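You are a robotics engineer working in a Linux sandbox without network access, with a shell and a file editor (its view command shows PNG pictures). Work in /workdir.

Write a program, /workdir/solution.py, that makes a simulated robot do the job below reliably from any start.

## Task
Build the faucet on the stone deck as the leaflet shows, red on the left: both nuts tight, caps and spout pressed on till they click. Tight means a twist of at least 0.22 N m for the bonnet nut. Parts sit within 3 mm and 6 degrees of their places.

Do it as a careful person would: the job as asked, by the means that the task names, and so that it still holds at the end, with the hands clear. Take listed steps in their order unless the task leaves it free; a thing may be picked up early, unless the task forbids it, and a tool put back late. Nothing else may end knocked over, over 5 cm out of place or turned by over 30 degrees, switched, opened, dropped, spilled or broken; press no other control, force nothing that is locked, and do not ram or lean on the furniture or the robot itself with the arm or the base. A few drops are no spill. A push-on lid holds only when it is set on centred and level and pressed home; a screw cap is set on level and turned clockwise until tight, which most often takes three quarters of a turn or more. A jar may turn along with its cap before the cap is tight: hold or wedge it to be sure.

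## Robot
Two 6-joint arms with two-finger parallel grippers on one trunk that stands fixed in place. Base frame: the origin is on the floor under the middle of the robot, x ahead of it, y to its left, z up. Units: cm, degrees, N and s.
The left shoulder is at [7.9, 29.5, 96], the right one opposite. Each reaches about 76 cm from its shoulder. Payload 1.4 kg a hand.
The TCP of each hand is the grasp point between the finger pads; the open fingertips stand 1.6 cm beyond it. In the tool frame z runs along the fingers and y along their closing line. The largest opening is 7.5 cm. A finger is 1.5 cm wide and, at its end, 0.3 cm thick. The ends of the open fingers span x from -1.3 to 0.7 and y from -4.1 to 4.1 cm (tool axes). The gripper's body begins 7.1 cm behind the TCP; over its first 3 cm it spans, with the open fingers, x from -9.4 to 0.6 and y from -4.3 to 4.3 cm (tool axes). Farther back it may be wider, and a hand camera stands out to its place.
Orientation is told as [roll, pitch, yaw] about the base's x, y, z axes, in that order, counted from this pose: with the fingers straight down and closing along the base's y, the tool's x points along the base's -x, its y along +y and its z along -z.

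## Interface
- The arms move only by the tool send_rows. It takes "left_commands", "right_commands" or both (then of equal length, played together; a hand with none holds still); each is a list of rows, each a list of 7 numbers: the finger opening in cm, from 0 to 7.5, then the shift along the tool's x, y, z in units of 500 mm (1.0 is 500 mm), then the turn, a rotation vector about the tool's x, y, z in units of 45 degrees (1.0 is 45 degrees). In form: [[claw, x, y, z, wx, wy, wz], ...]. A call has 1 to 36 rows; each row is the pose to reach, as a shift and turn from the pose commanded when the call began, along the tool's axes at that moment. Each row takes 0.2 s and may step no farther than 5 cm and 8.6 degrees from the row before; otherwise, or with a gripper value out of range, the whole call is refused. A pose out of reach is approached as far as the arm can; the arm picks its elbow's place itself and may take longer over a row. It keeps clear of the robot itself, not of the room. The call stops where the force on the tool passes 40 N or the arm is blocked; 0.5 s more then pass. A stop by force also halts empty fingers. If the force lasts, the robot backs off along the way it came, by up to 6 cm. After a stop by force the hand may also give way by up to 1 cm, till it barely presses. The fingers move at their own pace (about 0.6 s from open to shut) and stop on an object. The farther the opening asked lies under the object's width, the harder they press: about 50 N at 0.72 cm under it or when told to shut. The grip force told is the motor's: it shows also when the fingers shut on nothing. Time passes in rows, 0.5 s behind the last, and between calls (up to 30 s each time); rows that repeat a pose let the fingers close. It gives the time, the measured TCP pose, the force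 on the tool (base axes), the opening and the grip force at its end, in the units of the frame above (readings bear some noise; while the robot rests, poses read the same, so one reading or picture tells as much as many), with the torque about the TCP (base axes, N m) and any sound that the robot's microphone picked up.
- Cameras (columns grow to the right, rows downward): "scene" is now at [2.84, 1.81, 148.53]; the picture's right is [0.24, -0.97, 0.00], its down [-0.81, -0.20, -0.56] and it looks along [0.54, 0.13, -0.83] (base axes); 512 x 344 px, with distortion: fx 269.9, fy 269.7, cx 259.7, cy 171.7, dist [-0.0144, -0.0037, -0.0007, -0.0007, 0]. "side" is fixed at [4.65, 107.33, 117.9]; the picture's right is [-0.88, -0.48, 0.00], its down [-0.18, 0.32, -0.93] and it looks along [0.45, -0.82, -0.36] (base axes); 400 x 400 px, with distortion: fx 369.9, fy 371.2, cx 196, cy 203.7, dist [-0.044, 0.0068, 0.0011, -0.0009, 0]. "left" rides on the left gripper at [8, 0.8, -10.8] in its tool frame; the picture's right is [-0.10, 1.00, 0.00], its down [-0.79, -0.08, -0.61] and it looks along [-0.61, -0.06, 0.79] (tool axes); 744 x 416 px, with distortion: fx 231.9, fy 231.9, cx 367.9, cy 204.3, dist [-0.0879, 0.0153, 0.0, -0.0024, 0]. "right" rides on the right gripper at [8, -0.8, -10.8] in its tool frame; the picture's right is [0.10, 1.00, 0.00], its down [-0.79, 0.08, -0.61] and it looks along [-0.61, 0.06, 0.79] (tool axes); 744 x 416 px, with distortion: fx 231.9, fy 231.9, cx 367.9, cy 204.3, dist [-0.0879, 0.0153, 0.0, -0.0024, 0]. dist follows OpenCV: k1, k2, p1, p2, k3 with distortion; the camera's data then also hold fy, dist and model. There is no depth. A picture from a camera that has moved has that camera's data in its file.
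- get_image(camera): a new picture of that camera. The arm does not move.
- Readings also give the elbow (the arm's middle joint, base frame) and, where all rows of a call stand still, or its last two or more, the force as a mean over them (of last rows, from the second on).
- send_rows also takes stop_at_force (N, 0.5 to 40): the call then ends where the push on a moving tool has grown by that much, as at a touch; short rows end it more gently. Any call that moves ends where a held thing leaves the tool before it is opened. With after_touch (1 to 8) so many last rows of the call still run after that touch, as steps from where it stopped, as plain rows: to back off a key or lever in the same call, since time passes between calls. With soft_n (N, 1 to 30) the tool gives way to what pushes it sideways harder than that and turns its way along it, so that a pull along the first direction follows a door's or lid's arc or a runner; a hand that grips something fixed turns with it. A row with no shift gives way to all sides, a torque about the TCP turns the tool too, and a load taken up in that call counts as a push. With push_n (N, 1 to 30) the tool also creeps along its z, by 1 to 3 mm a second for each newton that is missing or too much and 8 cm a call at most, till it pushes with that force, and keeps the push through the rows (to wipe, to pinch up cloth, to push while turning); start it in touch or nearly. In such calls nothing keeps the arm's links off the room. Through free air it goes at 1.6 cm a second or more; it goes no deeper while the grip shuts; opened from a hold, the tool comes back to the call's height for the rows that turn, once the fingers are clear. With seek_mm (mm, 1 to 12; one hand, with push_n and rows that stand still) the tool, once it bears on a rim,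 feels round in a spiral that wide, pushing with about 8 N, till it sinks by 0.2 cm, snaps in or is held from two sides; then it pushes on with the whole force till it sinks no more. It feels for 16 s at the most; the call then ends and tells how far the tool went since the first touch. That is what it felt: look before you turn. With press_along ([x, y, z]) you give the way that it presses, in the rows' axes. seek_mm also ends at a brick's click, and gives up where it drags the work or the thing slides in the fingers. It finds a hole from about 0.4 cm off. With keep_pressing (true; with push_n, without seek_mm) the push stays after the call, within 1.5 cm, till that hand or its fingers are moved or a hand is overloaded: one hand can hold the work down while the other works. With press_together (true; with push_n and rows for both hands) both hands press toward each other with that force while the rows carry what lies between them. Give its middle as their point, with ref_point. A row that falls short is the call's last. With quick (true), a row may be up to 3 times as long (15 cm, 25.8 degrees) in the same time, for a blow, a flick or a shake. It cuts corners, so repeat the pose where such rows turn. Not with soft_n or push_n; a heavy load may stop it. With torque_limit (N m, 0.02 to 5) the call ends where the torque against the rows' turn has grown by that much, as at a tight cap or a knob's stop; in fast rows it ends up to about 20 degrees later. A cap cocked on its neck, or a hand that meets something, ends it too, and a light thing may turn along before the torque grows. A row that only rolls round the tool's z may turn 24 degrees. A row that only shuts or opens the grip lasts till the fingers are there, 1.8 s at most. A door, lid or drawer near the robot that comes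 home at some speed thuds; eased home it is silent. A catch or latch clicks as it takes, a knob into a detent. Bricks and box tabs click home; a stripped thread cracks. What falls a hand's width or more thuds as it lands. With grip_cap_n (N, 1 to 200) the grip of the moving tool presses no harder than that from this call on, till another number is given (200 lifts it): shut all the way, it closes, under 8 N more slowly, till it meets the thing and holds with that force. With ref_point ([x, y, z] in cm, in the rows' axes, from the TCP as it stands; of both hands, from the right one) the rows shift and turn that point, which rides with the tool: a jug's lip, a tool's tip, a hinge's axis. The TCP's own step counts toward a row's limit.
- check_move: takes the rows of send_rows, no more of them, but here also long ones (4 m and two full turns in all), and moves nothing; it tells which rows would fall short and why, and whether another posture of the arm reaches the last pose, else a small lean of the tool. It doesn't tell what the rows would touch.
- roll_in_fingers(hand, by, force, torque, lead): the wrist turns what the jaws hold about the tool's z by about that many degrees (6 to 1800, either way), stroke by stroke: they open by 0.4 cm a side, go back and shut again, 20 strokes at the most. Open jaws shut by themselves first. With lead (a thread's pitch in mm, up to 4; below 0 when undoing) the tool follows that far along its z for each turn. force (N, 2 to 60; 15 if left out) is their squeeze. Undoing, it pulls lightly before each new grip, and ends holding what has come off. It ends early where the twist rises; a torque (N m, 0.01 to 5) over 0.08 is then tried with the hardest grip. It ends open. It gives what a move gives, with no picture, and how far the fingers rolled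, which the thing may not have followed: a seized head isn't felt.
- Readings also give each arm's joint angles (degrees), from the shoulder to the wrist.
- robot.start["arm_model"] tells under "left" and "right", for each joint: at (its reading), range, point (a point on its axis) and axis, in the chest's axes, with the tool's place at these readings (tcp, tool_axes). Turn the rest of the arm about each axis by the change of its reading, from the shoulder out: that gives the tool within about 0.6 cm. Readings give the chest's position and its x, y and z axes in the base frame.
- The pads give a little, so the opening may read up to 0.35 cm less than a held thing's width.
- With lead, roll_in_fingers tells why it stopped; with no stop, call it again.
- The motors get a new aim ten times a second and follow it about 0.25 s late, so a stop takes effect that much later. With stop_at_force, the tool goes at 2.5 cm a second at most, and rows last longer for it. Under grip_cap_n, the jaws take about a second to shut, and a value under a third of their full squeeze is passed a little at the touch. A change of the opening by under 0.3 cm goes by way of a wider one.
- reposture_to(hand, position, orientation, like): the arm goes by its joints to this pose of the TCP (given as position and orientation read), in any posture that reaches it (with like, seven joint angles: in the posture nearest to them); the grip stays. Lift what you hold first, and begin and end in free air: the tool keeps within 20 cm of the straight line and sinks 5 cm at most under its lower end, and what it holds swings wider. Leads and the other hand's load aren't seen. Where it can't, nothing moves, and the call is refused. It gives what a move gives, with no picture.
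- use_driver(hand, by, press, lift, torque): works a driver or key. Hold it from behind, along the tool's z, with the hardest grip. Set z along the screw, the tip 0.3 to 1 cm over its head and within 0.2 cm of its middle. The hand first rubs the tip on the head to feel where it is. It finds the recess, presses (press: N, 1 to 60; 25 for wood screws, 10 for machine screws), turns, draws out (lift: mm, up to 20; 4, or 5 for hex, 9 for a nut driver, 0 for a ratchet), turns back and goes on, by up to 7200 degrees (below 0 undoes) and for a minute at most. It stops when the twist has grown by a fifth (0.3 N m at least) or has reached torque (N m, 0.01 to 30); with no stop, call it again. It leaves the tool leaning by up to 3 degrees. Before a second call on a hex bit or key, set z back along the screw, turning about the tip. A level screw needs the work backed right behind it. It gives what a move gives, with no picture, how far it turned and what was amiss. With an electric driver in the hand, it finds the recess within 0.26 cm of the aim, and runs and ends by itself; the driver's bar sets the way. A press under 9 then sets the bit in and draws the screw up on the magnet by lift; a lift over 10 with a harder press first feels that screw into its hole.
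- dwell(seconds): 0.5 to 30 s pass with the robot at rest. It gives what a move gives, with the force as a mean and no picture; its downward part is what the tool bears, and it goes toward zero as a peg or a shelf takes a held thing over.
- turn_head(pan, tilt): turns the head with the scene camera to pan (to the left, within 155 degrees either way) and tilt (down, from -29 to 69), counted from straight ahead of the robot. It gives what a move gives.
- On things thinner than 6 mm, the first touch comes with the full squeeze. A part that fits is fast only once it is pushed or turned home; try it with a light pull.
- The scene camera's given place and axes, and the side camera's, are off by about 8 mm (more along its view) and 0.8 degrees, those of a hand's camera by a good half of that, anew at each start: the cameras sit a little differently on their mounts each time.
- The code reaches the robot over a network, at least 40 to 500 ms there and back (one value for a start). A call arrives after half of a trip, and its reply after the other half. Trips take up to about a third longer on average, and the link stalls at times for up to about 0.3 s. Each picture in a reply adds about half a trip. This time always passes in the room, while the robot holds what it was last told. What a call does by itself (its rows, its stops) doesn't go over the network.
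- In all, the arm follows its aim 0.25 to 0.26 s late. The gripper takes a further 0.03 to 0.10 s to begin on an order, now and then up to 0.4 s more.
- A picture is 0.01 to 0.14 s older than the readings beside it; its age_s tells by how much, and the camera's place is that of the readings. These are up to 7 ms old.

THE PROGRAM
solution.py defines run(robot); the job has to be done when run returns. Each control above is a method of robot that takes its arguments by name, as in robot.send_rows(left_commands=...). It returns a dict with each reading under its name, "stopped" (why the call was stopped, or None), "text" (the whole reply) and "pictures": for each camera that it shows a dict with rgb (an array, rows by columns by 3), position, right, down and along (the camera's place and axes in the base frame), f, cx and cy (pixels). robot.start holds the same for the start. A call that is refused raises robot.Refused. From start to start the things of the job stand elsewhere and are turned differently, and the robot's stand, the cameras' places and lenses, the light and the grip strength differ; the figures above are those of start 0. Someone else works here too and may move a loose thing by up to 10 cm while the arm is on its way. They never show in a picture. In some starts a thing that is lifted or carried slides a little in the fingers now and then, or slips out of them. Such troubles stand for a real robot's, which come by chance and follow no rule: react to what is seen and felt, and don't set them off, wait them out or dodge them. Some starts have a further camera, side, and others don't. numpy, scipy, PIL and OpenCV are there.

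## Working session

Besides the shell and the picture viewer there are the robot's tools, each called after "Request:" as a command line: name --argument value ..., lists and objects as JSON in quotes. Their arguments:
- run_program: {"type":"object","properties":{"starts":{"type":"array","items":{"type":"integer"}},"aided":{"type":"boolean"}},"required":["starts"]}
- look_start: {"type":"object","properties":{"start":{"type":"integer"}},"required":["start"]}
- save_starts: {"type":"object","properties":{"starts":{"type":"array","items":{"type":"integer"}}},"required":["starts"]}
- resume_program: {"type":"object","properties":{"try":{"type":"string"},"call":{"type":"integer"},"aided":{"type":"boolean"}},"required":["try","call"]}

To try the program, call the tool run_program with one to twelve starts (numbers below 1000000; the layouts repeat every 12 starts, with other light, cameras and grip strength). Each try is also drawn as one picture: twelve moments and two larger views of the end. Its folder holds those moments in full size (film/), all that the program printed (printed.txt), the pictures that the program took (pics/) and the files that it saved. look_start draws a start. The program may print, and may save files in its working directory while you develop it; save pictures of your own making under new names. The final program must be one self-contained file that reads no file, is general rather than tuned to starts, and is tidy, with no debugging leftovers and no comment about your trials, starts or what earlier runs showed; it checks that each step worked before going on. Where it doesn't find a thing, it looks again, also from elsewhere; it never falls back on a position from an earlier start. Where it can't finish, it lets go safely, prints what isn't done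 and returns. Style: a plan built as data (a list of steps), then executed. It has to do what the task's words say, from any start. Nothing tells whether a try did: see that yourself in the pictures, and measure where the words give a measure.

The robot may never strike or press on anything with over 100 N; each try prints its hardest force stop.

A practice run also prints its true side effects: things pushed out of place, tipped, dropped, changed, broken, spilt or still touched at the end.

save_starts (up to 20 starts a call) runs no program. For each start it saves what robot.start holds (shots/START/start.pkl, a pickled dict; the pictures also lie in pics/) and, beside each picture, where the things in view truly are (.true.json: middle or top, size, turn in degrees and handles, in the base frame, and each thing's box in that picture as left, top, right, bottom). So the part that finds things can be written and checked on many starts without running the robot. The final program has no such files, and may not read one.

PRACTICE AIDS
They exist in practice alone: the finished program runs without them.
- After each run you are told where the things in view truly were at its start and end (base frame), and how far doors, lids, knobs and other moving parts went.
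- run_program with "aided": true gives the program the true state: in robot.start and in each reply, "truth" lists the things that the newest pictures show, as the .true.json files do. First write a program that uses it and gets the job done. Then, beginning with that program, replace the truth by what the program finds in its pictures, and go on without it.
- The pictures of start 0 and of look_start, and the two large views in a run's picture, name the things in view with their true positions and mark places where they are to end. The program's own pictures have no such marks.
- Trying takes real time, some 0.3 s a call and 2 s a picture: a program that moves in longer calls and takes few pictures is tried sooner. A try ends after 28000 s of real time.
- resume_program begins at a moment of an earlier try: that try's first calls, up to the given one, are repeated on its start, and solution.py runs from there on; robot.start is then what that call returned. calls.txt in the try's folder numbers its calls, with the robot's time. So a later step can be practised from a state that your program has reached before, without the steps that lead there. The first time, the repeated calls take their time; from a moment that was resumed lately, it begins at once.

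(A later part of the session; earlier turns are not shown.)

```bash
cd /workdir && wc -l src/*.py && ls dev runs | head -100
```

```text
   118 src/10_geometry.py
   157 src/20_shapes.py
   156 src/30_things.py
   210 src/40_vision.py
   143 src/50_kinematics.py
    77 src/60_belief.py
   129 src/70_arm.py
   297 src/80_scene.py
   303 src/85_planning.py
   263 src/90_worker.py
   237 src/92_fitter.py
    55 src/99_plan.py
  2145 total
dev:
a1.py
a2.py
a3.py
a4.py
a5.py
a6.py
a7.py
a8.py
a9.py
b1.py
b10.py
b11.py
b2.py
b3.py
b4.py
b5.py
b6.py
b7.py
b8.py
b9.py
base.py
build.sh
c1.py
c2.py
c3.py
c4.py
c5.py
c6.py
c7.py
c8.py
cache_0.pkl
cache_1.pkl
cache_10.pkl
cache_11.pkl
cache_2.pkl
cache_3.pkl
cache_4.pkl
cache_5.pkl
cache_6.pkl
cache_7.pkl
cache_8.pkl
cache_9.pkl
cal.py
d1.py
d2.py
d3.py
data.py
deckfits.pkl
e1.py
e2.py
e3.py
e4.py
e5.py
e6.py
e7.py
e8.py
e9.py
f1.py
fit.py
g1.py
g2.py
g3.py
g4.py
g5.py
h1.py
h10.py
h2.py
h3.py
h4.py
h5.py
h6.py
h7.py
h8.py
h9.py
lib.py
lk.py
lockB
m1.py
p1.py
p2.py
p3.py
p4.py
p5.py
p6.py
p7.py
p8.py
spy.py
vis.py
x1.py
x2.py
x3.py
x4.py
x5.py
x6.py
x7.py
x8.py
xrig.py
y1.py
y2.py
```

```bash
cd /workdir && cat src/90_worker.py src/92_fitter.py src/99_plan.py
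```

```text
# ----------------------------------------------------------------------------------------------
# The worker: moving about, looking, taking things and letting them go.
# ----------------------------------------------------------------------------------------------

PARKED = {side: polar(side, -50 * MIRROR[side], 28, 101, 12) for side in SIDES}
# For each round of looking about: the head's turn, and each hand's lookouts as bearing, radius and lean.
ROUNDS = ((0, {"left": ((25, 36, 10), (-5, 44, 15), (-30, 36, 5)), "right": ((-15, 36, 10), (15, 44, 15), (40, 40, 5))}),
          (20, {"left": ((20, 52, 25), (0, 55, 30), (-18, 52, 25)), "right": ((-10, 50, 25), (15, 55, 30), (35, 55, 30))}),
          (-25, {"left": ((55, 34, 0), (5, 28, 0), (-45, 32, 0)), "right": ((-35, 32, 0), (0, 28, 0), (45, 30, 0))}))
SHOVED = spread((0.7, 0.7, 0.05), (1, 1, 8))


class Worker:
    def __init__(self, robot):
        self.robot, self.scene = robot, Scene()
        self.arms = {side: Arm(robot, self.scene.belief, side) for side in SIDES}
        self.out = set(SIDES)  # the arms that are not parked
        self.holds = {}  # how each arm has its fingers round a thing
        self.origins = {}  # where each thing was last picked up
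        self.unseen = set()  # the things that were not where the last picture should have shown them
        self.head = robot.start["head pan, tilt"]

    def held(self, arm):
        return next((thing for thing in self.scene.parts if thing.holder is arm), None)

    def checked(self, arm, stopped):
        """Make sure that a move went through, and that what the hand held is still in it."""
        thing = self.held(arm)
        if thing and arm.gap < 0.15 + (self.holds[arm].grip.width - 0.6) * bool(stopped):
            self.scene.forget(thing)
            raise Mishap(f"the {thing.kind.name} slipped out of the fingers")
        if stopped:
            raise Mishap(stopped)

    def move(self, arm, goal, pace=2.5):
        self.checked(arm, arm.glide(goal, pace))

    def body(self, arm):
        """Balls that fill the hand and what it holds."""
        thing = self.held(arm)
        if not thing:
            return hand_balls(arm.side, round(arm.gap, 1), arm.claw)
        skin = apply(self.scene.belief.poses[thing], thing.shape.skin)
        return np.vstack([np.c_[skin, np.full(len(skin), 0.1)], hand_balls(arm.side, round(arm.gap, 1))])

    def travel(self, arm, goal):
        arm.find_aim()
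        stops = plan_way(self.scene.solids([self.held(arm)]), arm.side, arm.hand().pose, goal, self.body(arm))
        if stops is None:
            raise Mishap(f"the {arm.side} hand has no clear way")
        for stop in stops:
            self.move(arm, stop, 3.5 if self.held(arm) else 4.5)

    def creep(self, arm, miss, way, backs):
        """Close in on a goal, coming against this way. miss tells the shift that is still to go."""
        for back in backs:
            self.checked(arm, arm.nudge(miss() + back * way, rows=2))
        for _ in range(3):
            if norm(cross(miss(), way)) > 0.1:
                self.checked(arm, arm.nudge(miss() + backs[-1] * way, rows=2))

    def park(self, *sides):
        for side in SIDES:
            if side in sides and side in self.out:
                self.travel(self.arms[side], PARKED[side])
                self.out.remove(side)

    def employ(self, side):
        """That arm, with the other out of its way."""
        self.park(*set(SIDES) - {side})
        self.out.add(side)
        return self.arms[side]

    def upset(self, thing):
        """How the thing may have shifted unseen."""
        if isinstance(thing.holder, Arm):
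            held = self.scene.belief.poses[thing]
            about_pads = carry(frame(PAD - held[:3, 3]))
            return about_pads @ spread((0.4, 0.02, 0.4), (0.3, 8, 0.3)) @ about_pads.T + spread((0, 0, 0.3), 0, held[:3, :3])
        if thing is self.scene.deck:
            return spread((0.5, 0.5, 0.01), (0.05, 0.05, 1.5))
        if thing.fitted:
            return spread(0, (0, 0, 12)) if thing.kind.period else None
        return SHOVED

    def study(self, shot, things):
        for thing in self.scene.known(things):
            seen = self.scene.observe(shot, thing, self.upset(thing))
            if seen is not None:
                (self.unseen.discard if seen else self.unseen.add)(thing)

    def look(self, arm, *things):
        """Take a picture from the hand, and mend from it what is believed of these things."""
        shot = Shot(arm.look(), arm, arm.q, arm.gap)
        self.study(shot, things)
        return shot

    def look_out(self, arm, bearing, radius, lean, height=98):
        arm.claw, obstacles = FULLY_OPEN, self.scene.solids()
        lookouts = [within_reach(arm.side, polar(arm.side, bearing, radius, height + rise, lean)) for rise in (0, 3, 6, 9)]
        room = clearances(obstacles, arm.side, lookouts, self.body(arm))[0].min(1)
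        self.travel(arm, lookouts[np.minimum(room, 3).argmax()])
        shot = self.look(arm)
        self.scene.calibrate(shot)
        return shot

    def look_round(self, point):
        """Two shots of the surroundings of a point."""
        side = min(SIDES, key=lambda side: norm(point - SHOULDER[side]) - 8 * (side in self.out))
        arm, radius = self.employ(side), np.clip(norm((point - SHOULDER[side])[:2]) - 8, 28, 55)
        shots = [self.look_out(arm, heading(outward(side, point)) + aside, radius, max(0, 1.5 * (radius - 36)), 94)
                 for aside in (-8, 8)]
        for shot in shots:
            self.study(shot, [self.scene.deck, *self.scene.trays])
        return shots

    def look_from_head(self, pan):
        self.park(*SIDES)
        self.robot.turn_head(pan=self.head[0] + pan, tilt=self.head[1])
        shot = Shot(View(self.robot.get_image(camera="scene")["pictures"]["scene"]))
        belief, pose = self.scene.belief, shot.view.pose
        belief.assign("head", belief.fixed(pose), spread((0.7, 0.7, 1.2), 0.7, pose[:3, :3]))
        return shot

    def survey(self, things):
        """Look over the whole bench, from ever new places, till these things are found.
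        As one part may have been taken for another, each further round judges the untouched ones anew."""
        scene, earlier = self.scene, []
        for pan, lookouts in ROUNDS:
            fresh = [self.look_out(self.employ(side), *lookout) for side in SIDES for lookout in lookouts[side]]
            shots = [self.look_from_head(pan), *fresh, *earlier]
            for shot, thing in itertools.product(shots, scene.known([scene.deck, *scene.trays])):
                scene.observe(shot, thing)
            for thing in scene.known(scene.parts + scene.rings) if earlier else ():
                if thing.on_stand:
                    del scene.belief.poses[thing]
            if scene.find([scene.deck], shots):
                scene.find(scene.trays, shots)
                scene.find(scene.parts + scene.rings, shots)
            if scene.known(things) == things:
                return
            earlier = fresh
        raise Mishap("cannot find the " + ", ".join(thing.kind.name for thing in things if not scene.known([thing])))

    def confirm(self, arm, thing, *others):
        """Look whether the thing is still where the hand is heading."""
        before = self.scene.foot(thing)
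        self.unseen.discard(thing)
        self.look(arm, *others, thing)
        if thing in self.unseen and not thing.fitted:
            self.scene.give_up(thing)
            raise Mishap(f"the {thing.kind.name} is not where it was")
        if norm(self.scene.foot(thing) - before) > 1.5:
            raise Mishap(f"the {thing.kind.name} has moved")

    def neighbours(self, thing):
        scene = self.scene
        return [other for other in scene.known()
                if other is not thing and (other.kind.large or norm(scene.foot(other) - scene.foot(thing)) < 14)]

    def approach(self, thing, hold):
        """Bring the open hand round the thing."""
        def goal(back=0.0):
            return hold.hand(scene.pose(thing), back)

        scene, arm = self.scene, self.employ(hold.side)
        arm.claw = hold.grip.opening
        self.travel(arm, within_reach(arm.side, goal(hold.clear(thing, scene.pose(thing)) + 2.5), 1.5))
        self.holds[arm] = hold
        self.confirm(arm, thing, *self.neighbours(thing))
        self.move(arm, goal(2.0))
        self.confirm(arm, thing)
        self.creep(arm, lambda: (goal() - arm.hand().pose)[:3, 3], hold.way(goal()), (1.2, 0.6, 0.25, 0.0))
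        tips = apply(goal(), FINGER_END)
        if tips[2] < scene.floor(tips) + 0.2:
            arm.press(2, 4)
        return arm

    def shut(self, arm, thing):
        arm.grip(0.0, grip_cap_n=thing.kind.squeeze)
        if not -0.55 < arm.gap - self.holds[arm].grip.width < 0.3 or arm.gap < 0.15:
            if thing in self.unseen or not thing.fitted:
                self.scene.give_up(thing)
            raise Mishap(f"the fingers missed the {thing.kind.name}")

    def pick_up(self, thing, hold):
        scene, arm = self.scene, self.approach(thing, hold)
        self.shut(arm, thing)
        self.origins[thing] = scene.pose(thing)
        if thing.on_stand:
            scene.empty_stands += thing.kind.stand.moved(scene.pose(thing))
            thing.on_stand = False
        scene.pinch(thing, arm, apply(hold.hand(np.eye(4)), PAD))
        self.move(arm, within_reach(arm.side, shifted(arm.hand().pose, Z * 4), 1.0), 2.0)
        self.look(arm, thing)

    def withdraw(self, arm, thing):
        """Open the fingers and draw them clear of the thing."""
        hold, hand = self.holds.pop(arm), arm.hand().pose
        arm.grip(hold.grip.opening)
        for back in (2.0, hold.clear(thing, self.scene.pose(thing)) + 1.0):
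            self.move(arm, within_reach(arm.side, shifted(hand, hold.way(hand) * back), 1.0))

    def hand_for(self, arm, hold, target):
        """The hand's pose that brings what it holds to the target, spun about the target's axis as the hold has it."""
        thing = self.held(arm)
        hand = inverse(self.scene.belief.poses[thing])
        spin = wrap(heading(hold.hand(np.eye(4))[:3, 1]) - heading(hand[:3, 1]))
        if thing.kind.period and abs(wrap(spin, thing.kind.period)) < 6:
            spin -= wrap(spin, thing.kind.period)
        self.holds[arm] = replace(self.holds[arm], head_on=hold.head_on)
        return target @ upright(0, spin) @ hand

    def set_down(self, arm, hold, pose, rest):
        """Let go of the held thing in this pose. Unless it then stands as it was put, it has to be found again."""
        thing, scene = self.held(arm), self.scene
        self.travel(arm, within_reach(arm.side, self.hand_for(arm, hold, shifted(pose, Z * 3.5)), 1.5))
        self.look(arm, scene.deck, thing)
        self.move(arm, self.hand_for(arm, hold, shifted(pose, Z * 0.6)), 1.5)
        arm.press(3, 6)
        thing.rest = rest
        scene.settle(thing, scene.pose(thing))
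        self.withdraw(arm, thing)
        if pose[2, 2] < 0.99:
            scene.forget(thing)

    def drag(self, thing, hook, slide):
        """Slide a hollow thing along with the fingertips in its top."""
        def goal(over=0.0):
            return hook.hand(scene.foot(thing) + Z * (thing.kind.height + over))

        scene, arm = self.scene, self.employ(hook.side)
        arm.claw = 0.0
        self.travel(arm, within_reach(arm.side, goal(5), 1.5))
        self.confirm(arm, thing, *self.neighbours(thing))
        self.move(arm, within_reach(arm.side, goal(2), 0.9), 1.0)
        self.confirm(arm, thing)
        self.creep(arm, lambda: (goal() - arm.hand().pose)[:3, 3], Z, (1.2, 0.7, 0.35))
        arm.press(2, 5)
        before = arm.hand().pose
        arm.nudge(slide, rows=min(36, math.ceil(norm(slide) / 0.4)), push_n=2, press_along=(-before[2, :3]).tolist())
        scene.settle(thing, shifted(scene.pose(thing), (arm.hand().pose - before)[:3, 3]))
        scene.forget(thing)
        self.move(arm, within_reach(arm.side, shifted(arm.hand().pose, Z * 3), 1.0), 1.0)

    def recover(self):
        """After a mishap: lift what is still held, and draw empty hands clear."""
        for arm, hold in list(self.holds.items()):
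            arm.find_aim()
            hand = arm.hand().pose
            if not self.held(arm):
                arm.grip(self.holds.pop(arm).grip.opening)
            arm.glide(within_reach(arm.side, shifted(hand, (Z if self.held(arm) else hold.way(hand)) * 6), 1.5), 2.0)

    def stand_clear(self):
        """Put back what is still held, and park the arms."""
        for arm in self.arms.values():
            thing = self.held(arm)
            if thing:
                self.set_down(arm, self.holds[arm], self.origins[thing], thing.rest)
        self.park(*SIDES)


# ----------------------------------------------------------------------------------------------
# The fitter: the steps that the plan is made of.
# ----------------------------------------------------------------------------------------------

@dataclass(frozen=True)
class Seat:
    """How a part goes onto its post. Heights are those of its foot over the slab."""
    height: float
    entry: float  # here it is level with the top of what it goes onto
    mouth: float  # here the close fit begins
    force: float
    click_forces: tuple = ()  # if it has to click: what to try after the first force


CAP_SEAT = Seat(7.0, 7.72, 7.72, 5, (10, 16))
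SEATS = {RED_CARTRIDGE: Seat(0.0, 2.1, 2.1, 9), BLUE_CARTRIDGE: Seat(0.0, 2.1, 2.1, 9), NUT: Seat(1.6, 7.72, 4.8, 6),
         TALL_BASE: Seat(0.0, 7.72, 3.6, 7), HANDLE: Seat(4.8, 7.72, 7.72, 8), RED_CAP: CAP_SEAT, BLUE_CAP: CAP_SEAT,
         GASKET: Seat(0.0, 5.8, 5.8, 4), LOW_BASE: Seat(0.5, 5.8, 5.8, 6), ROD: Seat(0.0, 3.1, 3.1, 4),
         ROD_CAP: Seat(8.4, 9.4, 9.4, 4, (9, 15)), SPOUT: Seat(2.6, 5.8, 5.8, 8, (14, 21, 28))}
CORES = RED_CARTRIDGE, BLUE_CARTRIDGE, ROD  # the parts that others are threaded onto
TIGHT, TIGHT_HEIGHT = 0.5, 1.2  # N m as read, with the wrist's friction in it; where a nut then sits
SQUARE = 3.0  # degrees
SINKING = 0.022  # cm that the hand's reading sinks for each N that it presses
MOST_CARRIES = 7


class Fitter(Worker):
    def __init__(self, robot):
        super().__init__(robot)
        self.parts = {}  # by kind and post
        self.leg = None

    def part(self, kind, post):
        """The part that goes there. Of two alike, each goes to the post on its side."""
        if (kind, post) not in self.parts:
            deck = self.scene.pose(self.scene.deck)
            free = [thing for thing in self.scene.parts if thing.kind is kind and thing not in self.parts.values()]
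            self.parts[kind, post] = max(self.scene.known(free), default=free[0],
                                         key=lambda thing: POSTS[post][1] * deck[:3, 1] @ self.scene.foot(thing))
        return self.parts[kind, post]

    def stack(self, post):
        """The parts that are on the post."""
        return [thing for (_, its_post), thing in self.parts.items() if its_post == post and thing.fitted]

    def bearer(self, kind, post):
        """What such a part is fitted to: the cartridge or rod in the post, or else the deck."""
        return next((thing for thing in self.stack(post) if thing.kind in CORES and kind not in CORES), self.scene.deck)

    def on_axis(self, kind, post, height):
        """The pose of such a part at this height on the post, leaning as its bearer does."""
        deck, bearer = self.scene.pose(self.scene.deck), self.bearer(kind, post)
        if bearer is self.scene.deck:
            return deck @ on_post(post, height)
        core = self.scene.belief.poses[bearer]
        return deck @ frame(apply(core, Z * height), turn_onto(Z, core[:3, 2]))

    def on_deck(self, thing):
        """The height of the thing's foot over the slab, and how far it is turned from its proper way."""
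        pose = inverse(self.scene.pose(self.scene.deck)) @ self.scene.pose(thing)
        return pose[2, 3] - SLAB_TOP, wrap(heading(pose[:3, 0]), thing.kind.period) if thing.kind.period else 0.0

    def clicked(self, post):
        """Whether the last sound that was heard while a hand was at this post was that of clicking on."""
        back = inverse(self.scene.pose(self.scene.deck))
        sounds = sorted((sound for arm in self.arms.values() for sound in arm.sounds), key=lambda sound: sound[0])
        words = [word for _, place, word in sounds if post == min(POSTS, key=lambda at: norm(apply(back, place)[:2] - POSTS[at]))]
        return words[-1:] == ["snap"]

    def mount(self, thing, post, height, yaw, seated=None):
        """The part is on its post: at this height, or down on its seat."""
        scene, seated = self.scene, seated or SEATS[thing.kind].height
        drop, bearer = max(height - seated, 0) / 2, self.bearer(thing.kind, post)
        pose = inverse(scene.pose(bearer)) @ self.on_axis(thing.kind, post, seated + drop) @ upright(0, yaw)
        thing.holder, thing.rest, thing.on_stand = bearer, UPRIGHT, False
        scene.belief.assign(thing, scene.belief.fixed(pose), spread((0.04, 0.04, 0.12 + drop), (1, 1, 4)))

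    def leave(self, arm, thing, post, height, yaw):
        """Let go of a part on its post, and look how it sits."""
        self.mount(thing, post, height, yaw)
        self.withdraw(arm, thing)
        self.look(arm, self.scene.deck, *self.stack(post))

    def find_all(self):
        self.survey([self.scene.deck, *self.scene.parts])

    def search(self, thing, post):
        """Find a part whose place is unknown: first on its post and round where it was last seen."""
        scene, kind = self.scene, thing.kind
        if thing in scene.last_seen:
            near, seat = scene.last_seen[thing], self.on_axis(kind, post, SEATS[kind].height)
            shots = self.look_round(near)
            if norm((near - seat[:3, 3])[:2]) < 3 and not scene.distrust(kind, seat):
                for yaw in np.arange(0, kind.period or 1, 15):
                    self.mount(thing, post, SEATS[kind].height + 1, yaw)
                    if all(scene.match(shot, thing, scene.estimate(thing))[0].score > kind.faint for shot in shots):
                        self.study(shots[0], [thing])
                        return self.unseen.add(thing)
                scene.forget(thing)
            if scene.find([thing], shots, (near[:2] - 18, near[:2] + 18)):
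                return
        self.survey([thing])

    def fit(self, kind, post):
        scene, seat, thing = self.scene, SEATS[kind], self.part(kind, post)
        for _ in range(MOST_CARRIES):
            if not scene.known([thing]):
                self.search(thing, post)
            if thing.fitted:
                return
            if not thing.holder:
                lowest = seat.height + kind.raised
                goal = self.on_axis(kind, post, lowest), seat.entry + 1 - lowest
                self.leg = plan_leg(scene, thing, scene.pose(thing), *goal)
                if not self.leg:
                    hook, slide = plan_drag(scene, thing, *goal) if kind.hollow and not thing.fallen else (None, None)
                    if not hook:
                        scene.give_up(thing)
                        raise Mishap(f"the {kind.name} is out of reach")
                    self.drag(thing, hook, slide)
                    continue
                self.pick_up(thing, self.leg.take)
            if self.leg.stop:
                self.set_down(thing.holder, self.leg.put, self.leg.stop.put.pose, self.leg.stop.rest)
            else:
                self.insert(thing.holder, self.leg.put, post)
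        raise Mishap(f"the {kind.name} does not get to its place")

    def insert(self, arm, hold, post):
        def hand(height):
            return self.hand_for(arm, hold, self.on_axis(thing.kind, post, height))

        def miss(height):
            return lambda: self.on_axis(thing.kind, post, height)[:3, 3] - scene.foot(thing)

        def stuck():
            return self.on_deck(thing)[0] + SINKING * seat.force > seat.mouth - 0.35 and not self.clicked(post)

        scene, thing = self.scene, self.held(arm)
        seat, watched = SEATS[thing.kind], (scene.deck, *self.stack(post), thing)
        self.travel(arm, within_reach(arm.side, hand(seat.entry + 3.5), 1.5))
        self.look(arm, *watched)
        self.move(arm, hand(seat.entry + 1.4), 1.0)
        self.look(arm, *watched)
        self.creep(arm, miss(seat.entry), Z, (0.9, 0.6, 0.35))
        self.look(arm, *watched)
        self.creep(arm, miss(seat.mouth), Z, np.arange(0.2, seat.entry - seat.mouth + 0.21, 0.7)[::-1])
        arm.press(seat.force, 6 + round((seat.mouth - seat.height) * 3.5))
        if stuck():
            arm.press(max(seat.force, 8), 5, seek_mm=4)
        self.checked(arm, stuck() and f"the {thing.kind.name} does not go on")
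        height, yaw = self.on_deck(thing)
        if seat.click_forces and abs(yaw) < SQUARE:
            self.click(arm, seat, post)
        self.leave(arm, thing, post, height + SINKING * seat.force, yaw)

    def click(self, arm, seat, post):
        """Press ever harder till it clicks. The joints give way outward under a load, so the push leans toward
        the shoulder. Then ease off: fingers that open under a load spring and knock the part off again."""
        way = unit(-Z - 0.3 * outward(arm.side, arm.hand().pose[:3, 3]))
        for force in seat.click_forces:
            if not self.clicked(post):
                arm.press(force, 6, way)
        arm.press(1, 8)

    def regrip(self, thing, angle=0.0):
        """Bring a hand round a part on its post. Gives the arm, and how much of this turn it can make."""
        hold, stroke = plan_stroke(self.scene, thing, angle)
        if not hold:
            raise Mishap(f"the {thing.kind.name} is out of reach")
        return self.approach(thing, hold), stroke

    def press_home(self, kind, post):
        """Unless a part has clicked, or is seen to be down on its seat, press it again."""
        def home(play):
            return self.clicked(post) if seat.click_forces else self.on_deck(thing)[0] < seat.height + play

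        self.fit(kind, post)
        seat, thing = SEATS[kind], self.part(kind, post)
        if home(0.25) and (seat.click_forces or thing not in self.unseen):
            return
        arm, _ = self.regrip(thing)
        self.shut(arm, thing)
        arm.press(seat.force, 8)
        self.click(arm, replace(seat, click_forces=seat.click_forces or (14,)), post)
        self.leave(arm, thing, post, *self.on_deck(thing))
        if not home(0.4):
            raise Mishap(f"the {kind.name} does not go home")

    def swing(self, arm, pose, angle, **options):
        """Turn the hand round the axis of this pose, till it is that far from where its hold has it."""
        hold = self.holds[arm]
        now = wrap(hand_yaw(arm.hand().pose) - hand_yaw(hold.hand(pose)))
        angles = np.linspace(now, angle, math.ceil(abs(angle - now) / 8) + 2)[1:]
        return arm.follow([arm.joints_for(hold.hand(pose @ upright(0, a))) for a in angles], **options)

    def tighten(self, kind, post):
        def twist():
            return (arm.torque + cross(arm.hand().pose[:3, 3] - pose[:3, 3], arm.force) / 100)[2]

        self.fit(kind, post)
        nut = self.part(kind, post)
        (arm, stroke), pose = self.regrip(nut, -360), self.scene.pose(nut)
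        for _ in range(round(1800 / -stroke)):
            self.shut(arm, nut)
            stopped = self.swing(arm, pose, stroke, torque_limit=0.15)
            for _ in range(5 * bool(stopped)):
                if twist() < TIGHT:
                    arm.nudge(0 * Z, -4 * Z, pose[:3, 3], rest=2)
            if twist() >= TIGHT:
                self.mount(nut, post, TIGHT_HEIGHT, 0.0, TIGHT_HEIGHT)
                return self.withdraw(arm, nut)
            arm.grip(self.holds[arm].grip.opening)
            arm.find_aim()
            pose = shifted(pose, Z * stroke / 3600)
            self.checked(arm, self.swing(arm, pose, 0.0))
        raise Mishap("the nut does not get tight")

    def square(self, kind, post):
        """Turn a part on its post till it points the proper way."""
        self.fit(kind, post)
        thing = self.part(kind, post)
        for _ in range(5):
            if abs(self.on_deck(thing)[1]) < SQUARE:
                return
            arm, stroke = self.regrip(thing, -self.on_deck(thing)[1])
            self.shut(arm, thing)
            (height, yaw), before = self.on_deck(thing), hand_yaw(arm.hand().pose)
            self.swing(arm, self.scene.pose(thing), stroke, torque_limit=0.5)
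            self.leave(arm, thing, post, height, yaw + hand_yaw(arm.hand().pose) - before)
        raise Mishap(f"the {kind.name} does not turn into line")

    def inspect(self):
        for shot in self.look_round(self.scene.foot(self.scene.deck)):
            self.study(shot, self.parts.values())


# ----------------------------------------------------------------------------------------------
# The plan, in the leaflet's order. A step that finds its work done only checks it.
# ----------------------------------------------------------------------------------------------

def steps(actions, *parts):
    return [(action, kind, post) for kind, post in parts for action in actions.split()]


def pair(hot, cold=None):
    return (hot, "hot"), (cold or hot, "cold")


PLAN = [
    ("find_all",),
    *steps("fit press_home", *pair(RED_CARTRIDGE, BLUE_CARTRIDGE)),
    *steps("fit press_home tighten", *pair(NUT)),
    *steps("fit press_home", *pair(TALL_BASE)),
    *steps("fit press_home square", *pair(HANDLE)),
    *steps("fit press_home", *pair(RED_CAP, BLUE_CAP)),
    *steps("fit press_home", (GASKET, "shank"), (LOW_BASE, "shank"), (ROD, "guide"), (ROD_CAP, "guide")),
    *steps("fit square press_home", (SPOUT, "shank")),
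    ("inspect",),
    *steps("square", *pair(HANDLE), (SPOUT, "shank")),
    *steps("press_home", *pair(RED_CAP, BLUE_CAP), (ROD_CAP, "guide"), (SPOUT, "shank")),
]
TRIES = 7


def describe(step):
    return " ".join(getattr(word, "name", word) for word in step)


def carry_out(fitter, step):
    """Tells whether the step was done."""
    for attempt in range(TRIES):
        try:
            if attempt:
                fitter.recover()
            getattr(fitter, step[0])(*step[1:])
            return True
        except (Mishap, fitter.robot.Refused) as mishap:
            print(f"{describe(step)}: {mishap}")
    return False


def run(robot):
    fitter = Fitter(robot)
    left = list(itertools.dropwhile(lambda step: carry_out(fitter, step), PLAN))
    if left:
        with contextlib.suppress(Mishap, robot.Refused):
            fitter.recover()
    carry_out(fitter, ("stand_clear",))
    print("Not done: " + "; ".join(map(describe, left)) if left else "The faucet is built.")
```

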